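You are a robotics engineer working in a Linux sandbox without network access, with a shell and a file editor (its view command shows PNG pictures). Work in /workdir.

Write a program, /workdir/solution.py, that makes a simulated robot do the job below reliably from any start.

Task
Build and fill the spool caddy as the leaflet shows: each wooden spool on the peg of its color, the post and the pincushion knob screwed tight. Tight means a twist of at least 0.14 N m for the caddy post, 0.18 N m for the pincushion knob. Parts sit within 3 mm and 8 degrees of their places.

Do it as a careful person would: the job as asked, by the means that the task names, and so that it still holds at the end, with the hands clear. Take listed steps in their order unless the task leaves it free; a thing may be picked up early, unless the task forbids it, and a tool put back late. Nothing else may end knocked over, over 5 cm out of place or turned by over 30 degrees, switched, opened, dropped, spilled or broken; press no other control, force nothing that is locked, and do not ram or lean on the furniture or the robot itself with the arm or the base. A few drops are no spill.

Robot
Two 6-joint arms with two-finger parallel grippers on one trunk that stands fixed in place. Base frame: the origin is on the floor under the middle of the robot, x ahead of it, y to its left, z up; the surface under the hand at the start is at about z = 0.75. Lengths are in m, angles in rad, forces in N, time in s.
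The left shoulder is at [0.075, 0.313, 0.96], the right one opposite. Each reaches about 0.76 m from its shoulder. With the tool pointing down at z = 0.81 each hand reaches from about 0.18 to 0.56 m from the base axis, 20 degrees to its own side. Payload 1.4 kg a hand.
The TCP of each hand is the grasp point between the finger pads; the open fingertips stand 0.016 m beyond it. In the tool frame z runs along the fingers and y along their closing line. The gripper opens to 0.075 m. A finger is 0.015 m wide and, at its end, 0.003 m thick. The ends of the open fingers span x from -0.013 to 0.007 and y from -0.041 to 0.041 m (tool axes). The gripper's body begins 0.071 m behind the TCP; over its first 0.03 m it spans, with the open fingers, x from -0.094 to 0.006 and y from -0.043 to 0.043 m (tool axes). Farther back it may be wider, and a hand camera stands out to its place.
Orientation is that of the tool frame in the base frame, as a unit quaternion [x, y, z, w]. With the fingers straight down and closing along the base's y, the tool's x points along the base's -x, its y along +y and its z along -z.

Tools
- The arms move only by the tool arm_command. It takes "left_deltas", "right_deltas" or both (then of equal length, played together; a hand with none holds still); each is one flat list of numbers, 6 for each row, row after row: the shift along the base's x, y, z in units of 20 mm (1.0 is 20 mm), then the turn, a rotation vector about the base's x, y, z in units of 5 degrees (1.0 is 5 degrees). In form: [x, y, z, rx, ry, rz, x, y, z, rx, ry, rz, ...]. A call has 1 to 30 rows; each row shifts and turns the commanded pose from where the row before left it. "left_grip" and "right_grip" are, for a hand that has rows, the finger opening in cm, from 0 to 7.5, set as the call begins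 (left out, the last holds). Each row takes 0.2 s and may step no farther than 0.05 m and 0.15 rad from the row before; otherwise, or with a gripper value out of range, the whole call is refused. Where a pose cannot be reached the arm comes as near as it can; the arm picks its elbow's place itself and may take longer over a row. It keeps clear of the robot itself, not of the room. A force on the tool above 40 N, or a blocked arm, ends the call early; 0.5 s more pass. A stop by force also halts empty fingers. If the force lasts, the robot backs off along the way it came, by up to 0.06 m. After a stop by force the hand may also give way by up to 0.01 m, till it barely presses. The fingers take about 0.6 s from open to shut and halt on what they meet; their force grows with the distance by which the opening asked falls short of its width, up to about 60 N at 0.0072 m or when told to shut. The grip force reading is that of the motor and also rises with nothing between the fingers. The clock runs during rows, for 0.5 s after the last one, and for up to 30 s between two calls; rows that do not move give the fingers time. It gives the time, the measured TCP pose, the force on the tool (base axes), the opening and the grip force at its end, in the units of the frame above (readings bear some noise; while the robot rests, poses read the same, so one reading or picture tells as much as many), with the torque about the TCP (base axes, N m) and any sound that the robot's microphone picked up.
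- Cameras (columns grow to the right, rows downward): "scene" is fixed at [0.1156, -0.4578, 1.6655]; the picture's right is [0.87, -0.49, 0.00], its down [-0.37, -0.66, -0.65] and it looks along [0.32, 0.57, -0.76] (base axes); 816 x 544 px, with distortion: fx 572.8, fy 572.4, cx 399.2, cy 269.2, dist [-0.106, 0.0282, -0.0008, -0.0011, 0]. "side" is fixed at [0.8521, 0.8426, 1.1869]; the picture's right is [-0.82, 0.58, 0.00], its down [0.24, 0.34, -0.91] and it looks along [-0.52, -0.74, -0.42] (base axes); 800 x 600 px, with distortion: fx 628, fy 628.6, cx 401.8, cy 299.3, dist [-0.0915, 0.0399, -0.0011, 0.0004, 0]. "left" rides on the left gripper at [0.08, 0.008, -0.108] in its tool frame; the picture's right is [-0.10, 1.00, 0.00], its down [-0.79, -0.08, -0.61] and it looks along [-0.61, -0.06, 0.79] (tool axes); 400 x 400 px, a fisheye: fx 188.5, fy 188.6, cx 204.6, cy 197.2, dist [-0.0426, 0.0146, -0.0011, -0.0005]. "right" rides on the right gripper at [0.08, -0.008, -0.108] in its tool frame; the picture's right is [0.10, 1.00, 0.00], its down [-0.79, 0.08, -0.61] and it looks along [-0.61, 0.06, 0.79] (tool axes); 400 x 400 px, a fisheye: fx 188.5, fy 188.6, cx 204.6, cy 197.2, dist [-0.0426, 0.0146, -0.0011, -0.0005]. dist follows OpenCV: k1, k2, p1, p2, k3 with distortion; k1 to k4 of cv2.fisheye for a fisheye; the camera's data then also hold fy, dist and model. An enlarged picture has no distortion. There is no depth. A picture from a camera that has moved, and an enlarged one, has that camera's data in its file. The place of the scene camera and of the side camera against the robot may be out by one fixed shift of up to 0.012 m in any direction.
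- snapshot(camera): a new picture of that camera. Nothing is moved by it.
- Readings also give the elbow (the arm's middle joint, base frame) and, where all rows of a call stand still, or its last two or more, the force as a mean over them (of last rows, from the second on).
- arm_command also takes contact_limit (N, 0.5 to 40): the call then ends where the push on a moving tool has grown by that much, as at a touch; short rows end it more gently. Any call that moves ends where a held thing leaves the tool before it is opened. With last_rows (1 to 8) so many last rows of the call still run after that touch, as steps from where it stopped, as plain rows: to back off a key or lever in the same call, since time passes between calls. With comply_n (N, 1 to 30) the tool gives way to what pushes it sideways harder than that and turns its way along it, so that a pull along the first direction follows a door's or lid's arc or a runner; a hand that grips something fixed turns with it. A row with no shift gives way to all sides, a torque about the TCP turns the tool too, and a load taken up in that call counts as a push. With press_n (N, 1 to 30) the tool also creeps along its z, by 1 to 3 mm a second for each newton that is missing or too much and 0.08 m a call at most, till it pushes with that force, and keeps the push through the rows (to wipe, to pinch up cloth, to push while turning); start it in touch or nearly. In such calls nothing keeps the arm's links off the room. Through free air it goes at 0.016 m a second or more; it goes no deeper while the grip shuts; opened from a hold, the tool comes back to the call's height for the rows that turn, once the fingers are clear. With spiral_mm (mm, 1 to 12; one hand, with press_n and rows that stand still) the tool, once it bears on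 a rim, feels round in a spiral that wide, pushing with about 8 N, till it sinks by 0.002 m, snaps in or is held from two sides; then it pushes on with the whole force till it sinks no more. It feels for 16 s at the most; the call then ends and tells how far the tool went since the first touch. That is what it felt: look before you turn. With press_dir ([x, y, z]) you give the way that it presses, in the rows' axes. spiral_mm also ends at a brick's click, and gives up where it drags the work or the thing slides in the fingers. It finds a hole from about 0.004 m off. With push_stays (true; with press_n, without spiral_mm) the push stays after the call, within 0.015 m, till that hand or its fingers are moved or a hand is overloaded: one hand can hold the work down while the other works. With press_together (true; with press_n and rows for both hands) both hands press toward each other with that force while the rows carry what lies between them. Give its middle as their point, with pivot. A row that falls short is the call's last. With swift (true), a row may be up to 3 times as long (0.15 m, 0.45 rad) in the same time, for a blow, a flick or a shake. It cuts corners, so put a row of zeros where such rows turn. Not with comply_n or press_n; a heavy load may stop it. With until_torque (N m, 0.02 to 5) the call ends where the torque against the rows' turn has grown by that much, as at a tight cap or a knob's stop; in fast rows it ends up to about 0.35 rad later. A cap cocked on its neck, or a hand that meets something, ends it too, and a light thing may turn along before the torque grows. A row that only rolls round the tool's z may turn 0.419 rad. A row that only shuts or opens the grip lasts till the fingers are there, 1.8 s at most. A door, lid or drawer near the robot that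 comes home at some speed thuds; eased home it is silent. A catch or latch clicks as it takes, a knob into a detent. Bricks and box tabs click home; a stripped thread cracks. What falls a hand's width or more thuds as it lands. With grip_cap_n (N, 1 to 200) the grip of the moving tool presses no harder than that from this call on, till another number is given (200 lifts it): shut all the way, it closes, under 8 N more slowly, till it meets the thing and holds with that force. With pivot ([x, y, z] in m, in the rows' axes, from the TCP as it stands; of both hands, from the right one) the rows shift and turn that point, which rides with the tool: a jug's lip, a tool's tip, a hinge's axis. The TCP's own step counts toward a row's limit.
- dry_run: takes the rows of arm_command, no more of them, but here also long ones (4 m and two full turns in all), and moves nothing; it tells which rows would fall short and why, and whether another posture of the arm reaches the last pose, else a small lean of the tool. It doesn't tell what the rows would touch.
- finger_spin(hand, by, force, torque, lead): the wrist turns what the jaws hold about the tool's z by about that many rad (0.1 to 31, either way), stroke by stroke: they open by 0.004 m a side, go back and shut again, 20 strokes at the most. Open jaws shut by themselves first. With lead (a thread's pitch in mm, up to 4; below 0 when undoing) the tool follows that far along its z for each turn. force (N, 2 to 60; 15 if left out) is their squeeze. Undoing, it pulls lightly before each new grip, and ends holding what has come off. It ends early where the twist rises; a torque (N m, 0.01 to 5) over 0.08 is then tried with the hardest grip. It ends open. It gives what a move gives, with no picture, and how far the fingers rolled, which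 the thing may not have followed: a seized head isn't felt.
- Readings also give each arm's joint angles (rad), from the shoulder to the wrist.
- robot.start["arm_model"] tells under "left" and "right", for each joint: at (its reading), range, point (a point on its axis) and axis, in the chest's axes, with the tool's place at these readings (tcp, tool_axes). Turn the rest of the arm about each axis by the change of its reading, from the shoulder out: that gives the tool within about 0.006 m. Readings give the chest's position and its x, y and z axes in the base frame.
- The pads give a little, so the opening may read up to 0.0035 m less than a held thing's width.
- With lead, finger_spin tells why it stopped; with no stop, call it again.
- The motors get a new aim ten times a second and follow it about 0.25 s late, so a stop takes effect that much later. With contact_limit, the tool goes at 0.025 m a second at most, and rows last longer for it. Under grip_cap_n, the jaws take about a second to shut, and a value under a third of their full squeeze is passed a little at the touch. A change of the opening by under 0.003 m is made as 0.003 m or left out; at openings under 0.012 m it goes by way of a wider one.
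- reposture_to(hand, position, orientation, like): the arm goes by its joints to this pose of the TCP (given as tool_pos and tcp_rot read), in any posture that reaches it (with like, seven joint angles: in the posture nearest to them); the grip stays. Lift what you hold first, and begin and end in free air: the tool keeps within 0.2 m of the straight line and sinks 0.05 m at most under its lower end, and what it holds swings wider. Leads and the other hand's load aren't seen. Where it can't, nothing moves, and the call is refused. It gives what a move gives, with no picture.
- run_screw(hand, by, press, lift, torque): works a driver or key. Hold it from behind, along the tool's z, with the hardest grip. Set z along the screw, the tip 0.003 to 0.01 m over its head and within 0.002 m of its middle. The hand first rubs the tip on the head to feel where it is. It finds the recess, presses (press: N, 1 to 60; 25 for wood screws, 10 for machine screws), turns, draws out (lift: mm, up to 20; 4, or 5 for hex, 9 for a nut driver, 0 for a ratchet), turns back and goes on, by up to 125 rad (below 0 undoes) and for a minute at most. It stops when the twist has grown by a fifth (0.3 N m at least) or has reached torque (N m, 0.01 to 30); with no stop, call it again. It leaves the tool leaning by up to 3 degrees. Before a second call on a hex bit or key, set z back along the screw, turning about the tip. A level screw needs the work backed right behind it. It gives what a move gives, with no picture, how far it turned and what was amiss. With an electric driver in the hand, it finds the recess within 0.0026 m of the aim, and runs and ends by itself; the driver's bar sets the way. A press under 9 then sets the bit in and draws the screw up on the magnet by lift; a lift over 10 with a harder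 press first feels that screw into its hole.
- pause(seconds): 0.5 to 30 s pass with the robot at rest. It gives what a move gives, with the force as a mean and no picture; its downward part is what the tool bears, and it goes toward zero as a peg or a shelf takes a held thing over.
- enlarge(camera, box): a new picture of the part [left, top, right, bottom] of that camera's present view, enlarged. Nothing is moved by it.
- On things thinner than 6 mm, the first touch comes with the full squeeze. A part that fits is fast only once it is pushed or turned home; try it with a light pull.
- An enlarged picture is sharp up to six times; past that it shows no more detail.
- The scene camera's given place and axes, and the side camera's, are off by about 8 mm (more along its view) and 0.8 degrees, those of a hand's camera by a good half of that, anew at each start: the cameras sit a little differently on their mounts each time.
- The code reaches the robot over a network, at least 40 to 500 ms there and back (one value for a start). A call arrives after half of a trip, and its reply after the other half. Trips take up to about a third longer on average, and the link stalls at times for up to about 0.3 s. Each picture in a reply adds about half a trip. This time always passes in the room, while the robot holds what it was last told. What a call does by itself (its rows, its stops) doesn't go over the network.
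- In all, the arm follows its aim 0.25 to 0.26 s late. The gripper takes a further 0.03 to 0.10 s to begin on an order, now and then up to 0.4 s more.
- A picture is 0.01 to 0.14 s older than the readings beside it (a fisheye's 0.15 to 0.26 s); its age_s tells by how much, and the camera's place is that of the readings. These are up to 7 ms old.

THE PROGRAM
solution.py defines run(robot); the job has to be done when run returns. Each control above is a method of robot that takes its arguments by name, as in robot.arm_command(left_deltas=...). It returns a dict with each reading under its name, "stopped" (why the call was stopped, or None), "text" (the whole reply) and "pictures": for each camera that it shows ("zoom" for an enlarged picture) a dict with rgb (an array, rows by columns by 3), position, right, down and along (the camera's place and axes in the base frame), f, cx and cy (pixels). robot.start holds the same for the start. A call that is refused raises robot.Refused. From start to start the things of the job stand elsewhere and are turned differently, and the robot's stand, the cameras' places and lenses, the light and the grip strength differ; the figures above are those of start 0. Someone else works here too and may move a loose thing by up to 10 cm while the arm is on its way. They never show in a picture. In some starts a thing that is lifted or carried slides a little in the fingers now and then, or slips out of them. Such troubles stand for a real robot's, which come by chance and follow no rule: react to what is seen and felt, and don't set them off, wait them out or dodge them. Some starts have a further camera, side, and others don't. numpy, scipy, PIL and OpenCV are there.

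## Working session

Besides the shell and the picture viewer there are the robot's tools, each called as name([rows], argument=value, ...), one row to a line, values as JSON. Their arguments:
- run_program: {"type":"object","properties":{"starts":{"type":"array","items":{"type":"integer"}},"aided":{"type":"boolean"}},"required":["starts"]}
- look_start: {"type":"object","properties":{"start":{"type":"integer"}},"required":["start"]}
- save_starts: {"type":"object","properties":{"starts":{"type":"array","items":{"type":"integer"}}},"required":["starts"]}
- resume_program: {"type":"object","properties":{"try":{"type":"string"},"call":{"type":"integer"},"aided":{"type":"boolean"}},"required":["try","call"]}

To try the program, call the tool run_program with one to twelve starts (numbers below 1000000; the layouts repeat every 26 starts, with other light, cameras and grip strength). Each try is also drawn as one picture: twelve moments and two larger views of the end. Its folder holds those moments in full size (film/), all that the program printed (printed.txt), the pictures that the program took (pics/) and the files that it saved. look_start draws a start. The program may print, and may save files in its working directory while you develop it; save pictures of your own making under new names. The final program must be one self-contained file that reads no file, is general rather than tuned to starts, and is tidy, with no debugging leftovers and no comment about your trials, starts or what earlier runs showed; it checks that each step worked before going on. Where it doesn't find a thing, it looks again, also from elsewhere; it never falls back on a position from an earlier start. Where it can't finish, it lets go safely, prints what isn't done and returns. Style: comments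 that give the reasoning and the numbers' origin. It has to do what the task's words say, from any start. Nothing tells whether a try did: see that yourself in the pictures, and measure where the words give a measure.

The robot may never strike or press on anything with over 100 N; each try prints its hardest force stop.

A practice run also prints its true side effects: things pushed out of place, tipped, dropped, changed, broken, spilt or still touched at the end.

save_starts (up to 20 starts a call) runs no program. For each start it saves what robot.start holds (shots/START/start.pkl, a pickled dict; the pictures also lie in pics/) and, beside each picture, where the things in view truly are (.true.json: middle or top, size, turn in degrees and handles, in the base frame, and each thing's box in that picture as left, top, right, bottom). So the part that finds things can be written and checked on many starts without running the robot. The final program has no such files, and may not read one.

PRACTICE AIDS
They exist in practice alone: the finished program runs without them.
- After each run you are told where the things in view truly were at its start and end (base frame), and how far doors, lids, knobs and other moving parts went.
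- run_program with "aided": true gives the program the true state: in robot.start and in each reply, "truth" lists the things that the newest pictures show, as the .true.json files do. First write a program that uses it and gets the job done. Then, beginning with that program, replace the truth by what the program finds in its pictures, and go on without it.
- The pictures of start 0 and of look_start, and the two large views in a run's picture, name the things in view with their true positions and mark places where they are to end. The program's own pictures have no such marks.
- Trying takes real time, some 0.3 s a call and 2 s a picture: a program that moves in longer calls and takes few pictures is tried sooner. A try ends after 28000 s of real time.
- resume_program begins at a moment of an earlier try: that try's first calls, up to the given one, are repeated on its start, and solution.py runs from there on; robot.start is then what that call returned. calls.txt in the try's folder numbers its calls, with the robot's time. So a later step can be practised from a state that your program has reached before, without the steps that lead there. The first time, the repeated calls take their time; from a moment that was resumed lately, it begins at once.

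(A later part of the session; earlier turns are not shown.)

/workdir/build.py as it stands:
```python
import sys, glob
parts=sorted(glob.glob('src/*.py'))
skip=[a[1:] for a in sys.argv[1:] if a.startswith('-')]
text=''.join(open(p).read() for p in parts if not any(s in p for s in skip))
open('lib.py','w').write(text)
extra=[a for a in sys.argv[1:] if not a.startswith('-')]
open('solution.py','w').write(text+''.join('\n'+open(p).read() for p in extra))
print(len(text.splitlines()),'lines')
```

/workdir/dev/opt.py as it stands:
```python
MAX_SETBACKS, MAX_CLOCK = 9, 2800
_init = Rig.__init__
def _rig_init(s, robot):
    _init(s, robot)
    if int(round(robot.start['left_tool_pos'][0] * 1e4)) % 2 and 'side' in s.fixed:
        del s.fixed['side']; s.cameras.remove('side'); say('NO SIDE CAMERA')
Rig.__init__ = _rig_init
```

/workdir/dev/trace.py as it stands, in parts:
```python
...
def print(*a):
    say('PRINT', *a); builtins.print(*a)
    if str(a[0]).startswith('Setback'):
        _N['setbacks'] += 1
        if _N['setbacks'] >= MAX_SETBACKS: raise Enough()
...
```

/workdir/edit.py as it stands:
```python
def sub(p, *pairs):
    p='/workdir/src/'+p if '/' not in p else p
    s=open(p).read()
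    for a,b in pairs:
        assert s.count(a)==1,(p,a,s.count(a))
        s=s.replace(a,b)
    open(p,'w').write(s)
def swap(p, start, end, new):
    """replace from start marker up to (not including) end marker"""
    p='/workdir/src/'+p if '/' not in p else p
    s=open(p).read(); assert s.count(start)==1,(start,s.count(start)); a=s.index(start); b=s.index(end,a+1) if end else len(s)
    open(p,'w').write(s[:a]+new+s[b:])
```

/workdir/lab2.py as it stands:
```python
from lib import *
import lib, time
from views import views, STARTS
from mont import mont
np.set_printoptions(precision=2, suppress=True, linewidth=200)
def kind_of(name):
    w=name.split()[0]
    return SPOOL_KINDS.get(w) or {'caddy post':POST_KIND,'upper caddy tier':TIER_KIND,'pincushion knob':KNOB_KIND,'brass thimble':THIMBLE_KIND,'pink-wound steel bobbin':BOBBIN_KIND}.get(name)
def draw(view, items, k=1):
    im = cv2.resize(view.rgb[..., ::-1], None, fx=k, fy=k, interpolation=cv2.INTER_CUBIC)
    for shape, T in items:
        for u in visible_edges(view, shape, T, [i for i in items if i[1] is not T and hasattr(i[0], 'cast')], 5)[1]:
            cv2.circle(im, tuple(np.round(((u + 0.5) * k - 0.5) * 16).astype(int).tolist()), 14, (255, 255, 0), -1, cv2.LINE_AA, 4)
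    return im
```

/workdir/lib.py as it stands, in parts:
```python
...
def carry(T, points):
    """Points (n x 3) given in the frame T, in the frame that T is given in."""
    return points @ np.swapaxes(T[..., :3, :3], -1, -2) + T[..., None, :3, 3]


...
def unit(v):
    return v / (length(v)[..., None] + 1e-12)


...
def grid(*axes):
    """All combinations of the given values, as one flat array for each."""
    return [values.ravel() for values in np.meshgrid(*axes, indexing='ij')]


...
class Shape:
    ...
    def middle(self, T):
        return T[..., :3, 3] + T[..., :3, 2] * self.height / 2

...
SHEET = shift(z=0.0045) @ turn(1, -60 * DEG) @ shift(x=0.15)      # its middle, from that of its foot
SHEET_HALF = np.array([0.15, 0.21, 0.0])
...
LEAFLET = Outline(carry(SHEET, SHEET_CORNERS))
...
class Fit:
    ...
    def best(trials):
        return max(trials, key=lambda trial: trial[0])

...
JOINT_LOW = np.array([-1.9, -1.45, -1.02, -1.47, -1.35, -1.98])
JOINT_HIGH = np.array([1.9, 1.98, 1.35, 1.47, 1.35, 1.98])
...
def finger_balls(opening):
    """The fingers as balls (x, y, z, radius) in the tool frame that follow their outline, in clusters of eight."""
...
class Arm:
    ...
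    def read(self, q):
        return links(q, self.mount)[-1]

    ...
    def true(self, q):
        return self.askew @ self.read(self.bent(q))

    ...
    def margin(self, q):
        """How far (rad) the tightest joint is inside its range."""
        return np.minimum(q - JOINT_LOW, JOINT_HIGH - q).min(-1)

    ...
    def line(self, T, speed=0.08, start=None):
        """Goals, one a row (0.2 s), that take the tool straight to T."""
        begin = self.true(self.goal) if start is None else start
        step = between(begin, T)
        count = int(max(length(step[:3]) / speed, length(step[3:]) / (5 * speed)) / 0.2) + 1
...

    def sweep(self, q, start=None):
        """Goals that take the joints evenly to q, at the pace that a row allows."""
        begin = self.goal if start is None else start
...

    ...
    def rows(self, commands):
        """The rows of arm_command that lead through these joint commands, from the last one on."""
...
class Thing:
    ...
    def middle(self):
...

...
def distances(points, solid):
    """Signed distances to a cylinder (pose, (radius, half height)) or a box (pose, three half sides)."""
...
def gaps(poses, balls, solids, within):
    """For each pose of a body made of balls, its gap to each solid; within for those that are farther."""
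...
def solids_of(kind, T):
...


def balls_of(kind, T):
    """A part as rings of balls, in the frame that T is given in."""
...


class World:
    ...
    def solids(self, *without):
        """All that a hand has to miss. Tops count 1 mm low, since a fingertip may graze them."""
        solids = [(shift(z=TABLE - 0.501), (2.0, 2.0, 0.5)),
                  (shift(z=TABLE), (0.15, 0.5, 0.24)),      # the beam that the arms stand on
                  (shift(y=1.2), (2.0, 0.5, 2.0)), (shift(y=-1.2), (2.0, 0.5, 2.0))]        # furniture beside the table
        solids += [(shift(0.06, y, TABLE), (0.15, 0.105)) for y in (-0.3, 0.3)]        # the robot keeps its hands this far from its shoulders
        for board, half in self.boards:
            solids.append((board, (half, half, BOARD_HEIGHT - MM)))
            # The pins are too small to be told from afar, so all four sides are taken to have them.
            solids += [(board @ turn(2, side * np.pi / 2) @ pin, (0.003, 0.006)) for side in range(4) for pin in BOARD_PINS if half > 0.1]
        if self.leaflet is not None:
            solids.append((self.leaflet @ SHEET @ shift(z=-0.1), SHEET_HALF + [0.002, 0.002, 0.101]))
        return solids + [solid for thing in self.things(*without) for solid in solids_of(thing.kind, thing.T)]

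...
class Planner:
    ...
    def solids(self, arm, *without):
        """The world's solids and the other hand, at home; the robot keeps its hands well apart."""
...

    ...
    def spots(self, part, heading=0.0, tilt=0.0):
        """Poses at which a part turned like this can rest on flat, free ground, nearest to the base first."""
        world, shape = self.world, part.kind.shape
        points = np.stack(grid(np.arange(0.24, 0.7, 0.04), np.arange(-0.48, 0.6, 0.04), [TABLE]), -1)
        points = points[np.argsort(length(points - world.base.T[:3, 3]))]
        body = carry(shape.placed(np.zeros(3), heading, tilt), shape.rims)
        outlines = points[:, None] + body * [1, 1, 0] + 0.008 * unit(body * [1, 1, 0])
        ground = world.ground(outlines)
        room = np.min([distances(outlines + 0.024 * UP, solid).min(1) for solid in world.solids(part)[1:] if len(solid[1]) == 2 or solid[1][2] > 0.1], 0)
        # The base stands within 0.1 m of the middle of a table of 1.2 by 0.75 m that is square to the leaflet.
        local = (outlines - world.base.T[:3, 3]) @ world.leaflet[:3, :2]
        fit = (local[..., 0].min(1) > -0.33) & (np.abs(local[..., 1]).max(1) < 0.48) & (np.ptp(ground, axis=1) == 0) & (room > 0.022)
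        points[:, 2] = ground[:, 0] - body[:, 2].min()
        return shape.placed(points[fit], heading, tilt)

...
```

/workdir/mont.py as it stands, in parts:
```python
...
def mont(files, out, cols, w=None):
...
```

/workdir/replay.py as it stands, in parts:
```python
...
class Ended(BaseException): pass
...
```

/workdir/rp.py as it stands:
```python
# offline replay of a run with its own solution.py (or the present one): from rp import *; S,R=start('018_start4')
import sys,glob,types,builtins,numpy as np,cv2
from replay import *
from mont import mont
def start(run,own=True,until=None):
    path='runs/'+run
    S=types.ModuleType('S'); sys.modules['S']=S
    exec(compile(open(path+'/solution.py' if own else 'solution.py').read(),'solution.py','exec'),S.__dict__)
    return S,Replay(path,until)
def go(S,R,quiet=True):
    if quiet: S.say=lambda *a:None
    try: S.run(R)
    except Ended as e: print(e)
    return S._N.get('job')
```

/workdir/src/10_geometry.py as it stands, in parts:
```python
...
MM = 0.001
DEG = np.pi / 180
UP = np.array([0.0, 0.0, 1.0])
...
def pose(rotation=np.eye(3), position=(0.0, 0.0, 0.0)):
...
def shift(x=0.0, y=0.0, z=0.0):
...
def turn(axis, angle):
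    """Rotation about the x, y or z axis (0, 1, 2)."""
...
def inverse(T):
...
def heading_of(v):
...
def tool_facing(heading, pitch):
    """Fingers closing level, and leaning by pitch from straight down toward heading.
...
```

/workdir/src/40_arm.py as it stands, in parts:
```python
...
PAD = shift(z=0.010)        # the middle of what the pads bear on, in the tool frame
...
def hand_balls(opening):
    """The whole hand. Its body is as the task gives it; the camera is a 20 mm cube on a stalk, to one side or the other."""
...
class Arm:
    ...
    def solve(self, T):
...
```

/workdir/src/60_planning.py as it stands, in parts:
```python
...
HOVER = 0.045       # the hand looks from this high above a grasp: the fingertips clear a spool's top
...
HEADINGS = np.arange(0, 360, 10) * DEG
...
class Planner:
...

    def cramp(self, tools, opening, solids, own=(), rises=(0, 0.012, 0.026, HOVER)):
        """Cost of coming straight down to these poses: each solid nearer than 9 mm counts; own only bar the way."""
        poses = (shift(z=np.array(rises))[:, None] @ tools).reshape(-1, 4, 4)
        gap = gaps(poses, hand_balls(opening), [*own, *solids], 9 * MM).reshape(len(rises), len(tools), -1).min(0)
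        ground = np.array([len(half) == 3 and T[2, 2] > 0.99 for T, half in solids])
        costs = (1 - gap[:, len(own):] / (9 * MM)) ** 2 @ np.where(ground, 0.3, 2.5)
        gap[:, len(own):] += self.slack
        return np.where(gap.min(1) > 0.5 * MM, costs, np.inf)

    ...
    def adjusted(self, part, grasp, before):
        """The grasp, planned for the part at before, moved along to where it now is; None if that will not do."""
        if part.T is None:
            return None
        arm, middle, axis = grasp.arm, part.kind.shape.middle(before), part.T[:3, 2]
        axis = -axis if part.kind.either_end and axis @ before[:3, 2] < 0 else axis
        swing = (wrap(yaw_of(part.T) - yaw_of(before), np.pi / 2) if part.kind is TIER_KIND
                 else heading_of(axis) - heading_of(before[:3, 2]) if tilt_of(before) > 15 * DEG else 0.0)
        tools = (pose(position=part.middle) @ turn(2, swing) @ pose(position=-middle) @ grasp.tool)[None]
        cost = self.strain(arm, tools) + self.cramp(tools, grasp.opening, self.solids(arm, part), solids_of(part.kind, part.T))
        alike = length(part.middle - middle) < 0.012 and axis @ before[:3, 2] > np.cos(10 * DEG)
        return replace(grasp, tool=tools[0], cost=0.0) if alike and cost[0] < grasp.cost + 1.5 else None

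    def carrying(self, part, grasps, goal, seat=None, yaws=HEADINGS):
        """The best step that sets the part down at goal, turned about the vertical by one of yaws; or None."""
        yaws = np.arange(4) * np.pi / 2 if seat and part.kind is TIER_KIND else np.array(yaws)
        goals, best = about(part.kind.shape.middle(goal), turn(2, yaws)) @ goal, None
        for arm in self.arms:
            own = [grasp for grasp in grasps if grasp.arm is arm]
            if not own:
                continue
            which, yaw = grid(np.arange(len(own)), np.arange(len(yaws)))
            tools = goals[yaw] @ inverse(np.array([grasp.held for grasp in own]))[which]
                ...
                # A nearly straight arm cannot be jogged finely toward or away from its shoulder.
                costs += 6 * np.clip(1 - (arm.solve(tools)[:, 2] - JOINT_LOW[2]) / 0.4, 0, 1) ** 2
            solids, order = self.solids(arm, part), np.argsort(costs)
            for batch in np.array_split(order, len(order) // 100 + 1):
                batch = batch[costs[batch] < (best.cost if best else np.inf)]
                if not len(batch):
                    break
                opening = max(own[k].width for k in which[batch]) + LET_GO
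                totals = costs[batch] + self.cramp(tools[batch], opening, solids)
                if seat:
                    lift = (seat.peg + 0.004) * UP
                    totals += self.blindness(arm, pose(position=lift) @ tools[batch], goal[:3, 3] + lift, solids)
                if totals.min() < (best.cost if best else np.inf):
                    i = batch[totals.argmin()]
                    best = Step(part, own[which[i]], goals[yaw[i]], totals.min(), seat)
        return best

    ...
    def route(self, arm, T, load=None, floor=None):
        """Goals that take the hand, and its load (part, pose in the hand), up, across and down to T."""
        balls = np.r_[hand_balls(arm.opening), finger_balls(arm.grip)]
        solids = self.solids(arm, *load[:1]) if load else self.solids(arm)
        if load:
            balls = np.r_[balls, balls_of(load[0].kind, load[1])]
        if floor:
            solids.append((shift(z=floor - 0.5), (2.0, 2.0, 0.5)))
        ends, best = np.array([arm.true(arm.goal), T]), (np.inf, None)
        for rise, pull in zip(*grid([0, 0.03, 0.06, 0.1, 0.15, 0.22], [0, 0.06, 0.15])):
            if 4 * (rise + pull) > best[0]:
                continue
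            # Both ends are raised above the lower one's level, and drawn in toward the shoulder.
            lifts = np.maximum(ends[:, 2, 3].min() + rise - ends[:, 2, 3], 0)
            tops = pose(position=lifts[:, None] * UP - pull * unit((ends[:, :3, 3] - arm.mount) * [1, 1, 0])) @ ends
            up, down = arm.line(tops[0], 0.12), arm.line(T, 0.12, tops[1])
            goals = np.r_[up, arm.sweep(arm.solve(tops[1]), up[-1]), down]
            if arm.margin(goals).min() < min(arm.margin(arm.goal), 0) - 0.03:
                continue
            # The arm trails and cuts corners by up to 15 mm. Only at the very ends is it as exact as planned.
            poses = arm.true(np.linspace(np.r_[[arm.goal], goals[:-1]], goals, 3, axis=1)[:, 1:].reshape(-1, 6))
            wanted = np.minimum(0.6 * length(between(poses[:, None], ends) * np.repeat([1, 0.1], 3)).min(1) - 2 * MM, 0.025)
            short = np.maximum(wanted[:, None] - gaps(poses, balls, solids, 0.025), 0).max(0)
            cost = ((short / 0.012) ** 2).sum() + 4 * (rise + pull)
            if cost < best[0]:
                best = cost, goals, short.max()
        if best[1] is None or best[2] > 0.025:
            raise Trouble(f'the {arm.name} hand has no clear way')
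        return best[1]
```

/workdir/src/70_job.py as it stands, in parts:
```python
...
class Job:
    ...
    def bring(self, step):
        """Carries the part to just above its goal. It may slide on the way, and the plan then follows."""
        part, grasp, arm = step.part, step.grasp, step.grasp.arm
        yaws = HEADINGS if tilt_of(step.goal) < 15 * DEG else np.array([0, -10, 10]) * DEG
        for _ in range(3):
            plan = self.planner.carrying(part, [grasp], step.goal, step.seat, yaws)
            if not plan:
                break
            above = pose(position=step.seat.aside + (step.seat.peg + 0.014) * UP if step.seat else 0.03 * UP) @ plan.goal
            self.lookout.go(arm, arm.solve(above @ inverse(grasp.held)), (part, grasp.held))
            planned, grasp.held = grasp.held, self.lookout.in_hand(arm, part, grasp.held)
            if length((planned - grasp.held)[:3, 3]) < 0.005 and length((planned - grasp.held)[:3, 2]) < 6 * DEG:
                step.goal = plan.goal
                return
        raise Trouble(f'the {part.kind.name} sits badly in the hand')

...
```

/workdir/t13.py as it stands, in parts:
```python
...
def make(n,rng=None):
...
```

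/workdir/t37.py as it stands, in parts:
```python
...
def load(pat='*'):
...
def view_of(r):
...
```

```bash
cd /workdir && cat > t41.py <<'E'
from t13 import *
w,arms=make(4); P=Planner(w,arms); p=w.knob; arm=arms[1]
for q in w.parts[:9]: q.T=None
print(p.middle,w.base.T[:3,3],w.boards)
for hd in (-20,-10,0,10,20):
  for h,pitch in ((24,58),(24,60),(28,60),(28,62),(28,64)):
    T=pose(position=p.T[:3,3]+h*MM*UP)@turn(2,heading_of(p.middle-arm.mount)+hd*DEG)@shift(x=1.5*MM)@tool_facing(0,pitch*DEG)@inverse(PAD)
    S=P.solids(arm,p); g=gaps(T[None],hand_balls(0.06),S,0.02)[0]; i=g.argmin()
    print(hd,h,pitch,'q2 %.2f'%arm.solve(T)[2],'gap %.1f'%(g.min()*1000),S[i][0][:3,3],np.array(S[i][1]),end=' | ')
  print()
E
OMP_NUM_THREADS=1 python3 t41.py | cut -c1-420; grep -n "knob" runs/027_start4/say.txt | cut -c1-170 | head -8; cat l1.txt; ls shots/4/pics 2>/dev/null || ls shots/4
```

```text
[ 0.77 -0.23  0.77] [0.52 0.02 0.75] [(array([[ 0.19,  0.98,  0.  ,  0.53],
       [-0.98,  0.19,  0.  ,  0.26],
       [ 0.  ,  0.  ,  1.  ,  0.75],
       [ 0.  ,  0.  ,  0.  ,  1.  ]]), 0.095)]
-20 24 58 q2 -1.19 gap -32.5 [0.81 0.02 0.83] [0.15 0.21 0.1 ] | -20 24 60 q2 -1.01 gap -32.7 [0.81 0.02 0.83] [0.15 0.21 0.1 ] | -20 28 60 q2 -1.01 gap -32.7 [0.81 0.02 0.83] [0.15 0.21 0.1 ] | -20 28 62 q2 -0.91 gap -33.0 [0.81 0.02 0.83] [0.15 0.21 0.1 ] | -20 28 64 q2 -0.83 gap -33.2 [0.81 0.02 0.83] [0.15 0.21 0.1 ] | 
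-10 24 58 q2 -0.95 gap -24.0 [0.81 0.02 0.83] [0.15 0.21 0.1 ] | -10 24 60 q2 -0.86 gap -24.1 [0.81 0.02 0.83] [0.15 0.21 0.1 ] | -10 28 60 q2 -0.85 gap -24.1 [0.81 0.02 0.83] [0.15 0.21 0.1 ] | -10 28 62 q2 -0.78 gap -24.1 [0.81 0.02 0.83] [0.15 0.21 0.1 ] | -10 28 64 q2 -0.71 gap -24.2 [0.81 0.02 0.83] [0.15 0.21 0.1 ] | 
0 24 58 q2 -0.90 gap -18.7 [0.81 0.02 0.83] [0.15 0.21 0.1 ] | 0 24 60 q2 -0.81 gap -18.3 [0.81 0.02 0.83] [0.15 0.21 0.1 ] | 0 28 60 q2 -0.81 gap -18.3 [0.81 0.02 0.83] [0.15 0.21 0.1 ] | 0 28 62 q2 -0.74 gap -18.0 [0.81 0.02 0.83] [0.15 0.21 0.1 ] | 0 28 64 q2 -0.68 gap -17.6 [0.81 0.02 0.83] [0.15 0.21 0.1 ] | 
10 24 58 q2 -0.95 gap -16.0 [0.81 0.02 0.83] [0.15 0.21 0.1 ] | 10 24 60 q2 -0.86 gap -14.9 [0.81 0.02 0.83] [0.15 0.21 0.1 ] | 10 28 60 q2 -0.85 gap -14.9 [0.81 0.02 0.83] [0.15 0.21 0.1 ] | 10 28 62 q2 -0.78 gap -13.2 [0.81 0.02 0.83] [0.15 0.21 0.1 ] | 10 28 64 q2 -0.71 gap -10.2 [0.81 0.02 0.83] [0.15 0.21 0.1 ] | 
20 24 58 q2 -1.19 gap -11.7 [0.81 0.02 0.83] [0.15 0.21 0.1 ] | 20 24 60 q2 -1.01 gap -10.0 [0.81 0.02 0.83] [0.15 0.21 0.1 ] | 20 28 60 q2 -1.01 gap -9.1 [0.81 0.02 0.83] [0.15 0.21 0.1 ] | 20 28 62 q2 -0.91 gap -6.3 [0.81 0.02 0.83] [0.15 0.21 0.1 ] | 20 28 64 q2 -0.83 gap -4.3 [0.   0.   0.25] [2.  2.  0.5] | 
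6:[93 97] search None False cpu 16.68 post err [-2 -2  0] t91; green err [-1  0  0] t0; yellow err [-2  0  0] t0; orange err [-3  0  0] t0; red err [-2  0  0] t0; white e
43:[239 382] search None False cpu 5.87 yellow err [-2 -2  0] t0; orange err [-1  1  0] t0; red err [-2 -1  0] t0; white err [-1 -1  0] t0; purple err [-2 -1  0] t0; blue
113:[432 653] plan knob [ 769 -226  772] t0 NONE
114:[432 653] PRINT Setback: no hand can get at the pincushion knob.
115:[440 661] plan knob [ 769 -226  772] t0 right cost 5.72 seat pitch 58 open 60 q [ 0.06  1.38 -0.91  0.1   0.21 -0.17] cpu 0.29
The caddy is built and filled.
0 clock 633 calls 230 cpu 28
Setback: the left hand has no clear way.
The caddy is built and filled.
1 clock 626 calls 233 cpu 33
000_left.json
000_left.png
000_left.true.json
000_right.json
000_right.png
000_right.true.json
000_scene.json
000_scene.png
000_scene.true.json
000_side.json
000_side.png
000_side.true.json
```

```bash
cd /workdir && python3 - <<'E'
import cv2,numpy as np
ims=[cv2.imread(f'shots/{n}/000_{c}.png') for n,c in ((4,'scene'),(4,'side'),(9,'scene'),(9,'side'))]
from mont import mont
mont(ims,'v/a.png',2,640)
E
grep -n "leaflet" runs/027_start4/say.txt | cut -c1-150; grep -v "^\[.*\]   " runs/027_start4/say.txt | sed -n '/knob/,$p' | grep -v "search\|STATE" | tail -22 | cut -c1-150
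```

```text
2:[13 7] overview base [523.35  13.07] -91.15 true [[0.521, 0.018, 0.775], -92.0] leaflet [693.57  34.29] -12.27 boards [[543.0, -200.0, 0, 0.105], [5
5:[64 97] overview base [520.19  21.68] -91.11 true [[0.521, 0.018, 0.775], -92.0] leaflet [651.04  37.11] -0.52 boards [[536.0, -190.0, 1, 0.105], [5
[591 1048] plan bobbin [ 444 -282  765] t0 right cost 1.77 seat pitch 40 open 35 q [ 0.08  0.41  0.85 -0.38 -0.09  0.04] cpu 0.94
[654 1147] PRINT Setback: the bobbin cannot be lined up with its peg.
[670 1174] plan bobbin [409 170 756] t0 left cost 1.96 seat pitch 35 open 35 q [-0.37  0.43  0.81 -0.28 -0.    0.03] cpu 1.33
[694 1215] plan bobbin [300 -33 756] t0 right cost 1.74 seat pitch 40 open 35 q [ 0.85  0.38  0.96 -0.47 -0.01 -0.03] cpu 1.53
[716 1253] plan bobbin [ 514 -294  765] t0 right cost 3.42 spin 90 pitch 56 open 35 q [ 0.03  0.58  0.82 -0.8  -0.07  0.  ] cpu 0.75
[726 1286] plan bobbin [ 514 -294  765] t0 right cost 3.41 seat pitch 56 open 35 q [ 0.03  0.58  0.82 -0.8  -0.07  0.  ] cpu 0.68
[734 1305] PRINT Setback: the bobbin sits badly in the hand.
[747 1327] plan bobbin [ 531 -198  765] t0 right cost 3.79 seat pitch 52 open 35 q [ 0.13  0.63  0.59 -0.52  0.27 -0.26] cpu 0.89
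[768 1365] plan thimble [ 591 -295  769] t0 right cost 0.76 seat pitch 40 open 33 q [ 0.02  0.78  0.13 -0.04 -0.05  0.  ] cpu 0.89
[787 1394] PRINT Setback: the thimble does not sit right.
[791 1401] plan thimble [463   4 867] t1 right cost 1.62 seat pitch 45 open 33 q [ 0.61  0.47  0.25  0.08  0.15 -0.2 ] cpu 1.83
[810 1438] PRINT Setback: the thimble does not sit right.
[814 1446] plan thimble [463   3 867] t0 right cost 1.81 seat pitch 65 open 33 q [ 0.64  0.42  0.65 -0.64  0.02 -0.03] cpu 1.50
[842 1497] PRINT Setback: the thimble does not sit right.
[846 1505] plan thimble [463   4 867] t0 right cost 2.04 seat pitch 52 open 33 q [ 0.7   0.4   0.42 -0.16 -0.17  0.1 ] cpu 1.81
[870 1547] PRINT Setback: the thimble does not sit right.
[874 1555] plan thimble [463   1 867] t0 right cost 1.82 seat pitch 40 open 33 q [ 0.58  0.53  0.09  0.3   0.26 -0.38] cpu 1.64
[893 1591] PRINT Setback: the thimble does not sit right.
[909 1599] plan thimble [463   3 867] t0 right cost 1.40 seat pitch 40 open 33 q [ 0.61  0.51  0.13  0.24  0.13 -0.21] cpu 1.73
[928 1645] PRINT Setback: the thimble does not sit right.
[928 1645] ENOUGH
[928 1645] real time 2649.41[ WARN:0@0.010] global loadsave.cpp:275 findDecoder imread_('shots/4/000_scene.png'): can't open/read file: check file path/integrity
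[ WARN:0@0.010] global loadsave.cpp:275 findDecoder imread_('shots/4/000_side.png'): can't open/read file: check file path/integrity
[ WARN:0@0.010] global loadsave.cpp:275 findDecoder imread_('shots/9/000_scene.png'): can't open/read file: check file path/integrity
[ WARN:0@0.010] global loadsave.cpp:275 findDecoder imread_('shots/9/000_side.png'): can't open/read file: check file path/integrity
Traceback (most recent call last):
  File "<stdin>", line 4, in <module>
  File "/workdir/mont.py", line 4, in mont
    if w: ims=[cv2.resize(i,(w,int(i.shape[0]*w/i.shape[1])),interpolation=cv2.INTER_AREA if w<i.shape[1] else cv2.INTER_CUBIC) for i in ims]
                                   ^^^^^^^
AttributeError: 'NoneType' object has no attribute 'shape'
```

View /workdir/v/a.png

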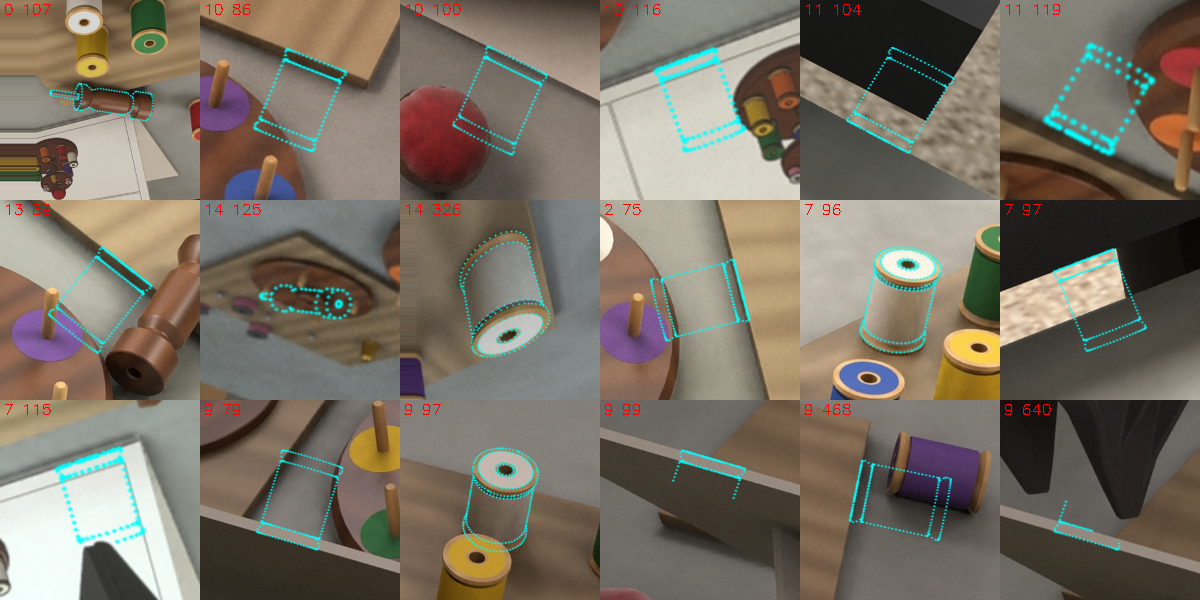

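```bash
cd /workdir && python3 - <<'E'
import cv2,numpy as np
ims=[cv2.imread(f'shots/{n}/pics/000_{c}.png') for n,c in ((4,'scene'),(4,'side'),(9,'scene'),(9,'side'))]
from mont import mont
mont(ims,'v/a.png',2,600)
E
cat l1.txt
```

```text
The caddy is built and filled.
0 clock 633 calls 230 cpu 28
Setback: the left hand has no clear way.
The caddy is built and filled.
1 clock 626 calls 233 cpu 33
The caddy is built and filled.
6 clock 657 calls 241 cpu 29
```

View /workdir/v/a.png

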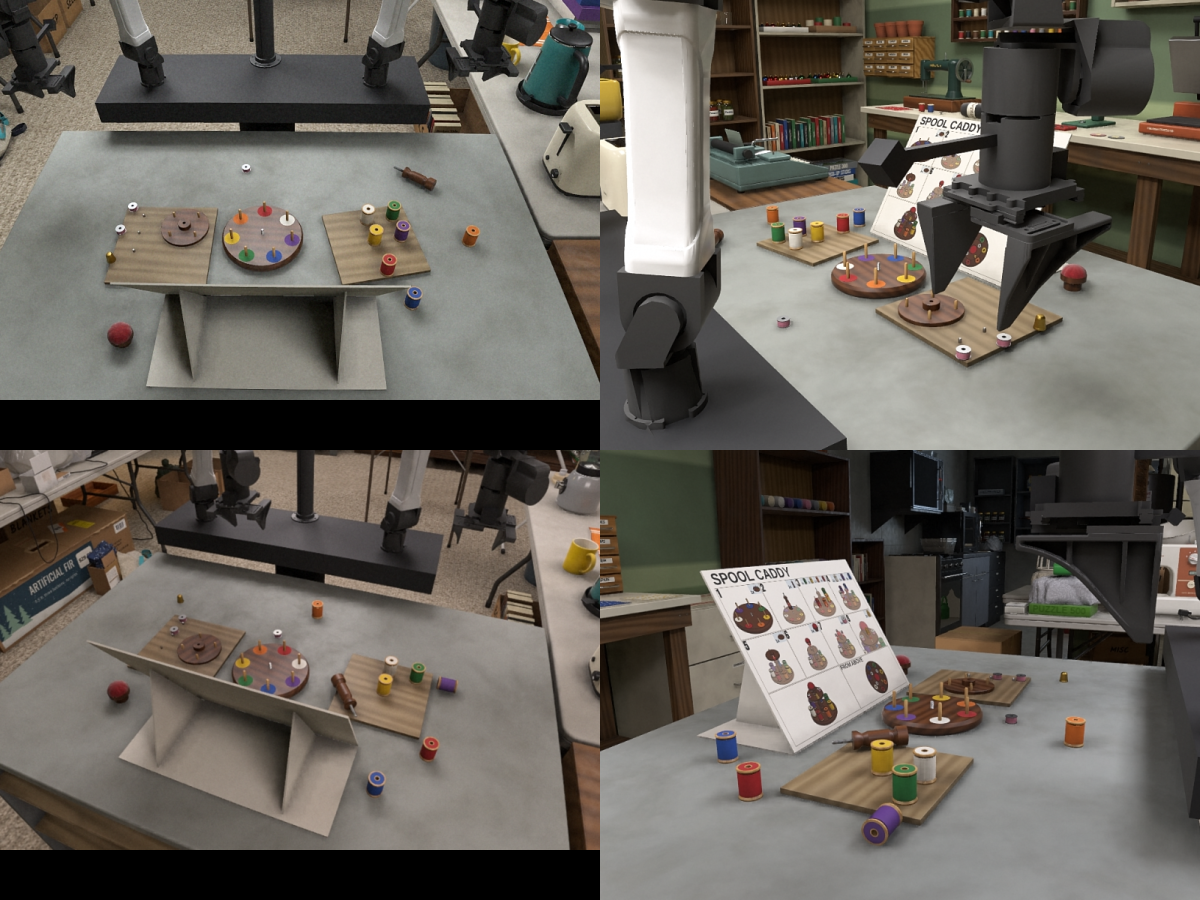

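```bash
cd /workdir && cat l1.txt | tail -3; cat > e1.py <<'E'
from edit import *
sub('55_world.py',
("            solids.append((self.leaflet @ SHEET @ shift(z=-0.1), SHEET_HALF + [0.002, 0.002, 0.101]))\n",
 "            solids.append((self.leaflet @ SHEET @ shift(z=-0.01), SHEET_HALF + [0.002, 0.002, 0.011]))\n"
 "            solids.append((self.leaflet @ SHEET @ shift(z=-0.1), (0.15, 0.16, 0.1)))        # its props\n"))
swap('60_planning.py',"        room = np.min([distances(outlines","        points[:, 2] = ground","""        room = np.min([distances(outlines + 0.024 * UP, solid).min(1) for solid in world.solids(part) if len(solid[1]) == 2], 0)
        # The leaflet stands about 0.45 m from the front edge of a table of 1.2 by 0.75 m, square to it and in its middle.
        back, aside, _ = np.moveaxis(carry(inverse(world.leaflet), outlines), -1, 0)
        free = (back > -0.46) & (np.abs(aside) < 0.48) & ((back < -0.02) | (np.abs(aside) > 0.24))
        fit = free.all(1) & (np.ptp(ground, axis=1) == 0) & (room > 0.022)
""")
E
PYTHONPATH=. python3 e1.py; python3 build.py; cat > t42.py <<'E'
import lib,sys
from lib import *
np.set_printoptions(precision=3,suppress=True,linewidth=200)
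old=Planner.route
def route(self,arm,T,load=None,floor=None):
    try: return old(self,arm,T,load,floor)
    except Trouble:
        print('NOWAY',arm.goal,'->',arm.solve(T),load and load[0].kind.name)
        balls=np.r_[hand_balls(arm.opening),finger_balls(arm.grip)]; solids=self.solids(arm,*load[:1]) if load else self.solids(arm)
        if load: balls=np.r_[balls,balls_of(load[0].kind,load[1])]
        ends=np.array([arm.true(arm.goal),T])
        for rise,pull in zip(*grid([0,0.03,0.06,0.1,0.15,0.22],[0,0.06])):
            lifts=np.maximum(ends[:,2,3].min()+rise-ends[:,2,3],0)
            tops=pose(position=lifts[:,None]*UP-pull*unit((ends[:,:3,3]-arm.mount)*[1,1,0]))@ends
            up,down=arm.line(tops[0],0.12),arm.line(T,0.12,tops[1]); goals=np.r_[up,arm.sweep(arm.solve(tops[1]),up[-1]),down]
            g=gaps(arm.true(goals),balls,solids,0.025); i,k=np.unravel_index(g.argmin(),g.shape)
            print(rise,pull,'margin %.3f'%arm.margin(goals).min(),np.unravel_index(np.minimum(goals-JOINT_LOW,JOINT_HIGH-goals).argmin(),goals.shape)[1],'gap %.3f'%g.min(),i,len(goals),solids[k][0][:3,3])
        raise SystemExit
Planner.route=route
exec(open('fake.py').read())
E
OMP_NUM_THREADS=1 python3 t42.py 1 | cut -c1-200
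```

```text
Setback: the left hand has no clear way.
The caddy is built and filled.
10 clock 612 calls 225 cpu 34
2273 lines
NOWAY [-0.06  0.9  -0.19  1.36  0.13  0.22] -> [-0.34  0.47  0.63 -0.62  0.06 -0.03] caddy post
0.0 0.0 margin 0.110 3 gap -0.030 7 17 [0.   0.   0.25]
0.0 0.06 margin 0.174 3 gap -0.030 9 21 [0.   0.   0.25]
0.03 0.0 margin 0.026 3 gap -0.018 9 18 [0.   0.   0.25]
0.03 0.06 margin 0.146 3 gap -0.018 10 21 [0.   0.   0.25]
0.06 0.0 margin -0.064 3 gap -0.001 12 20 [0.5  0.2  0.78]
0.06 0.06 margin 0.094 3 gap -0.004 11 22 [0.38 0.23 0.77]
0.1 0.0 margin -0.194 3 gap 0.015 14 23 [0.5  0.2  0.78]
0.1 0.06 margin -0.042 3 gap 0.018 12 24 [0.38 0.23 0.77]
0.15 0.0 margin -0.378 3 gap 0.024 26 27 [0.53 0.14 0.78]
0.15 0.06 margin -0.222 3 gap 0.024 27 28 [0.53 0.14 0.78]
0.22 0.0 margin -0.722 3 gap 0.024 32 33 [0.53 0.14 0.78]
0.22 0.06 margin -0.498 3 gap 0.024 33 34 [0.53 0.14 0.78]
```

```bash
cd /workdir && cat > e1.py <<'E'
from edit import *
sub('60_planning.py',
("""        for rise, pull in zip(*grid([0, 0.03, 0.06, 0.1, 0.15, 0.22], [0, 0.06, 0.15])):
            if 4 * (rise + pull) > best[0]:
                continue
""","""        for hump, rise, pull in product([0, 0.2, 0.4], [0, 0.03, 0.06, 0.1, 0.15, 0.22], [0, 0.06, 0.15]):
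            detour = 4 * (rise + pull) + 3 * hump
            if detour > best[0]:
                continue
"""),
("""            goals = np.r_[up, arm.sweep(arm.solve(tops[1]), up[-1]), down]
""","""            # In between, the shoulder may lift by hump (rad), which asks nothing of a wrist that is at its end.
            across = arm.sweep(arm.solve(tops[1]), up[-1])
            across[:, 1] -= hump * np.sin(np.linspace(0, np.pi, len(across) + 1)[1:])
            goals = np.r_[up, across, down]
"""),
(".sum() + 4 * (rise + pull)",".sum() + detour"))
E
PYTHONPATH=. python3 e1.py; python3 build.py; (OMP_NUM_THREADS=1 timeout 500 python3 fake.py 1 3 5 8 > l1.txt 2>&1 & OMP_NUM_THREADS=1 timeout 500 python3 fake.py 10 15 14 4 > l2.txt 2>&1; wait; cat l1.txt l2.txt)
```

```text
2277 lines
The caddy is built and filled.
1 clock 696 calls 242 cpu 28
Setback: the orange spool sits badly in the hand.
The caddy is built and filled.
3 clock 680 calls 247 cpu 79
The caddy is built and filled.
5 clock 669 calls 233 cpu 43
The caddy is built and filled.
8 clock 596 calls 219 cpu 25
The caddy is built and filled.
10 clock 582 calls 213 cpu 30
The caddy is built and filled.
15 clock 691 calls 247 cpu 74
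Setback: the pincushion knob sits badly in the hand.
The caddy is built and filled.
14 clock 760 calls 271 cpu 84
Setback: no hand can get at the pincushion knob.
Setback: no hand can get at the pincushion knob.
Setback: no hand can get at the pincushion knob.
Setback: the pincushion knob sits badly in the hand.
The caddy is built and filled.
4 clock 619 calls 230 cpu 35
```

```bash
cd /workdir && cat > e1.py <<'E'
from edit import *
sub('60_planning.py',
("    def cramp(self, tools, opening, solids, own=(), rises=(0, 0.012, 0.026, HOVER)):\n        \"\"\"Cost of coming straight down to these poses: each solid nearer than 9 mm counts; own only bar the way.\"\"\"\n        poses = (shift(z=np.array(rises))[:, None] @ tools).reshape(-1, 4, 4)\n",
 "    def cramp(self, tools, opening, solids, own=(), slack=0.0):\n        \"\"\"Cost of coming straight down to these poses: each solid nearer than 9 mm counts; own only bar the way.\"\"\"\n        rises = np.array([0, 0.012, 0.026, HOVER])\n        poses = (shift(z=rises)[:, None] @ tools).reshape(-1, 4, 4)\n"),
("gap[:, len(own):] += self.slack","gap[:, len(own):] += self.slack + slack"),
("seat=None, yaws=HEADINGS):\n        \"\"\"The best step that sets","seat=None, yaws=HEADINGS, slack=0.0):\n        \"\"\"The best step that sets"),
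("self.cramp(tools[batch], opening, solids)","self.cramp(tools[batch], opening, solids, slack=slack)"),
("solids_of(part.kind, part.T))\n        alike","solids_of(part.kind, part.T), MM)\n        alike"))
sub('70_job.py',("step.goal, step.seat, yaws)","step.goal, step.seat, yaws, slack=0.003)"))
E
PYTHONPATH=. python3 e1.py; python3 build.py; (OMP_NUM_THREADS=1 timeout 500 python3 fake.py 3 > l1.txt 2>&1 & OMP_NUM_THREADS=1 timeout 500 python3 fake.py 14 > l2.txt 2>&1; wait; cat l1.txt l2.txt)
# offline check of the vision edits: replay a survey with the present build
python3 build.py dev/log.py dev/trace.py dev/opt.py; cat > t43.py <<'E'
from rp import *
import sys
S,R=start(sys.argv[1],own=False); go(S,R,quiet=False)
E
OMP_NUM_THREADS=1 timeout 300 python3 t43.py 027_start9 2>&1 | tail -8 | cut -c1-300; cp -r src bak/src_c11a
```

```text
2278 lines
The caddy is built and filled.
3 clock 666 calls 241 cpu 79
The caddy is built and filled.
14 clock 740 calls 266 cpu 78
2278 lines
[1] NO SIDE CAMERA
[13] overview base [530.17 123.23] -96.99 true [[0.546, 0.125, 0.775], -97.0] leaflet [638.47  75.45] 14.63 boards [[504.0, 374.0, 89, 0.095], [524.0, -98.0, 0, 0.105]] true [([0.54, -0.095], -90.0), ([0.521, 0.377], -91.0)]
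[58] calib left 9 rms [0.2  0.23 0.33 0.03 0.03 0.04] offset [ 1.77  4.57 -0.64 20.36 -1.46  1.23]
[58] calib right 9 rms [0.18 0.27 0.37 0.03 0.05 0.03] offset [ -0.76  -3.55  -4.46   0.11  22.49 -21.02]
[64] PRINT Setback: the leaflet, which the arms have to miss, is not to be made out.
Setback: the leaflet, which the arms have to miss, is not to be made out.
call 64: log has enlarge, program calls arm_command
```

```bash
cd /workdir && ls runs | grep -v calls | awk -F_ '{print $1}' | uniq -c | tail -14 | tr '\n' ' '; echo; grep -h "overview base" runs/02[0-7]_start*/say.txt | wc -l; for d in runs/02[0-7]_start*; do echo $d $(grep -c "NO SIDE" $d/say.txt) $(grep "overview base" $d/say.txt | sed 's/.*leaflet//; s/boards.*//' | tr '\n' '|'); done | awk 'NF>3' | cut -c6-90
```

```text
      1 015       1 016       1 017       1 018       4 019       2 020       1 021       1 022       2 023      12 024       1 025       8 026      12 027       1 028 
64
024_start0 0 [661.93 80.5 ] 0.95 | [659.65 78.79] 1.06 |
024_start1 0 [647.41 137.35] 0.49 | [650.8 137. ] -0.25 |
024_start11 0 [662.37 35.23] -0.10 | [664.24 27.73] -0.94 |
024_start12 0 [622.12 421.34] 44.63 | [617.83 399.23] 45.59 |
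024_start13 0 [670.22 198.47] 0.48 | [671.01 179.82] 1.58 |
024_start15 0 [658.41 119.79] 0.07 | [669.27 111.99] -0.11 |
024_start2 0 [679.64 90.16] -0.09 | [657.22 96.47] -0.47 |
024_start3 0 [673.36 74.11] 0.83 | [651.45 69.77] 0.63 |
024_start4 0 [658.05 29.55] -0.17 | [655.27 38.13] 0.06 |
024_start5 0 [664.96 111.41] -0.24 | [665.33 88.16] 0.07 |
024_start7 0 [630.2 225.34] -2.86 | [657. 203.61] 0.92 |
024_start8 0 [650.74 91.79] 2.96 | [671.92 121. ] 2.55 |
026_start0 0 [661.96 80.5 ] 0.92 | [659.8 78.97] 1.05 |
026_start11 0 [662.41 35.23] -0.09 | [664.2 27.71] -0.95 |
026_start13 0 [670.25 198.46] 0.47 | [670.67 180.16] 1.66 |
026_start15 0 [658.42 119.7 ] 0.07 | [668.95 111.97] -0.09 |
026_start4 0 [659.29 30.67] 0.04 | [655.56 38.51] 0.12 |
026_start5 0 [664.97 111.42] -0.24 | [665.55 88.72] 0.14 |
026_start7 0 [635.14 234.5 ] 0.92 | [657.03 203.44] 0.94 |
026_start8 0 [650.73 91.84] 2.95 | [672.24 121.17] 2.58 |
027_start0 0 [661.95 80.56] 0.90 | [659.53 79.11] 1.07 |
027_start1 1 [646.67 138.97] 0.55 | [649.57 135.13] -0.35 |
027_start10 0 [654.32 113.36] -0.18 | [679.77 110.7 ] -0.08 |
027_start11 0 [662.66 34.35] -0.18 | [664.53 27.64] -0.98 |
027_start12 1 [622.29 421.09] 44.79 | [618.22 398.84] 45.62 |
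027_start13 0 [670.25 198.43] 0.49 | [670.47 179.92] 1.62 |
027_start14 0 [665.13 10.36] 1.43 | [652.97 -4.16] 0.54 |
027_start2 1 [679.42 88.76] 0.05 | [657.34 94.78] -0.24 |
027_start4 1 [693.57 34.29] -12.27 | [651.04 37.11] -0.52 |
027_start6 0 [679.05 74.49] 0.87 | [662.27 92.25] 0.43 |
027_start7 1 [630.09 225.34] -2.88 | [656.84 203.44] 0.92 |
027_start9 1 [638.47 75.45] 14.63 | [663.14 150.95] 0.05 |grep: runs/025_start13/say.txt: No such file or directory
grep: runs/025_start13/say.txt: No such file or directory
```

```bash
cd /workdir && mkdir -p lf && cat > t44.py <<'E'
from rp import *
import pickle,re
for run in sys.argv[1:]:
    S,R=start(run); rows=[l for l in open('runs/%s/say.txt'%run) if 'overview base' in l]
    f=lambda l:[float(x) for x in re.findall(r'-?\d+\.?\d*',l.split('base')[1].split('true')[0]+' '+l.split('leaflet')[1].split('boards')[0])]
    b=f(rows[1]); rel=S.inverse(S.shift(b[0]/1e3,b[1]/1e3,0.75)@S.turn(2,b[2]*S.DEG))@S.shift(b[3]/1e3,b[4]/1e3,0.75)@S.turn(2,b[5]*S.DEG)
    def fl(views,base):
        pickle.dump(([dict(png=cv2.imencode('.png',v.rgb)[1],f=v.f,c=v.centre,T=v.T,cov=np.packbits(v.covered>0.5)) for v in views],base,base@rel),open('lf/%s.pkl'%run,'wb')); raise Ended('ok %s %d'%(run,len(views)))
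    S.find_leaflet=fl; go(S,R)
E
(OMP_NUM_THREADS=1 python3 t44.py 027_start{0,1,2,4,6,7,9,10} > l1.txt 2>&1 & OMP_NUM_THREADS=1 python3 t44.py 027_start{11,12,13,14} 026_start{5,8,15,4,7} 024_start3 > l2.txt 2>&1; wait; cat l1.txt l2.txt | tr '\n' ';')
cat > t45.py <<'E'
from t37 import *
import lib
from lab2 import draw
from mont import mont
def cases():
    for f in sorted(glob.glob('lf/*.pkl')):
        vs,base,truth=pickle.load(open(f,'rb')); yield f[3:-4],[view_of(v) for v in vs],base,truth
if __name__=='__main__':
    ims=[]
    for name,views,base,truth in cases():
        if name in('027_start4','027_start9','027_start7'):
            ims+=[cv2.resize(draw(v,[(LEAFLET,truth)]),(400,330)) for v in views[:3]]
    mont(ims,'v/a.png',3)
E
python3 t45.py
```

```text
ok 027_start0 4;ok 027_start1 2;ok 027_start2 3;ok 027_start4 3;ok 027_start6 4;ok 027_start7 3;ok 027_start9 3;ok 027_start10 4;ok 027_start11 4;ok 027_start12 3;ok 027_start13 4;ok 027_start14 4;ok 026_start5 4;ok 026_start8 4;ok 026_start15 4;ok 026_start4 4;ok 026_start7 3;ok 024_start3 4;
```

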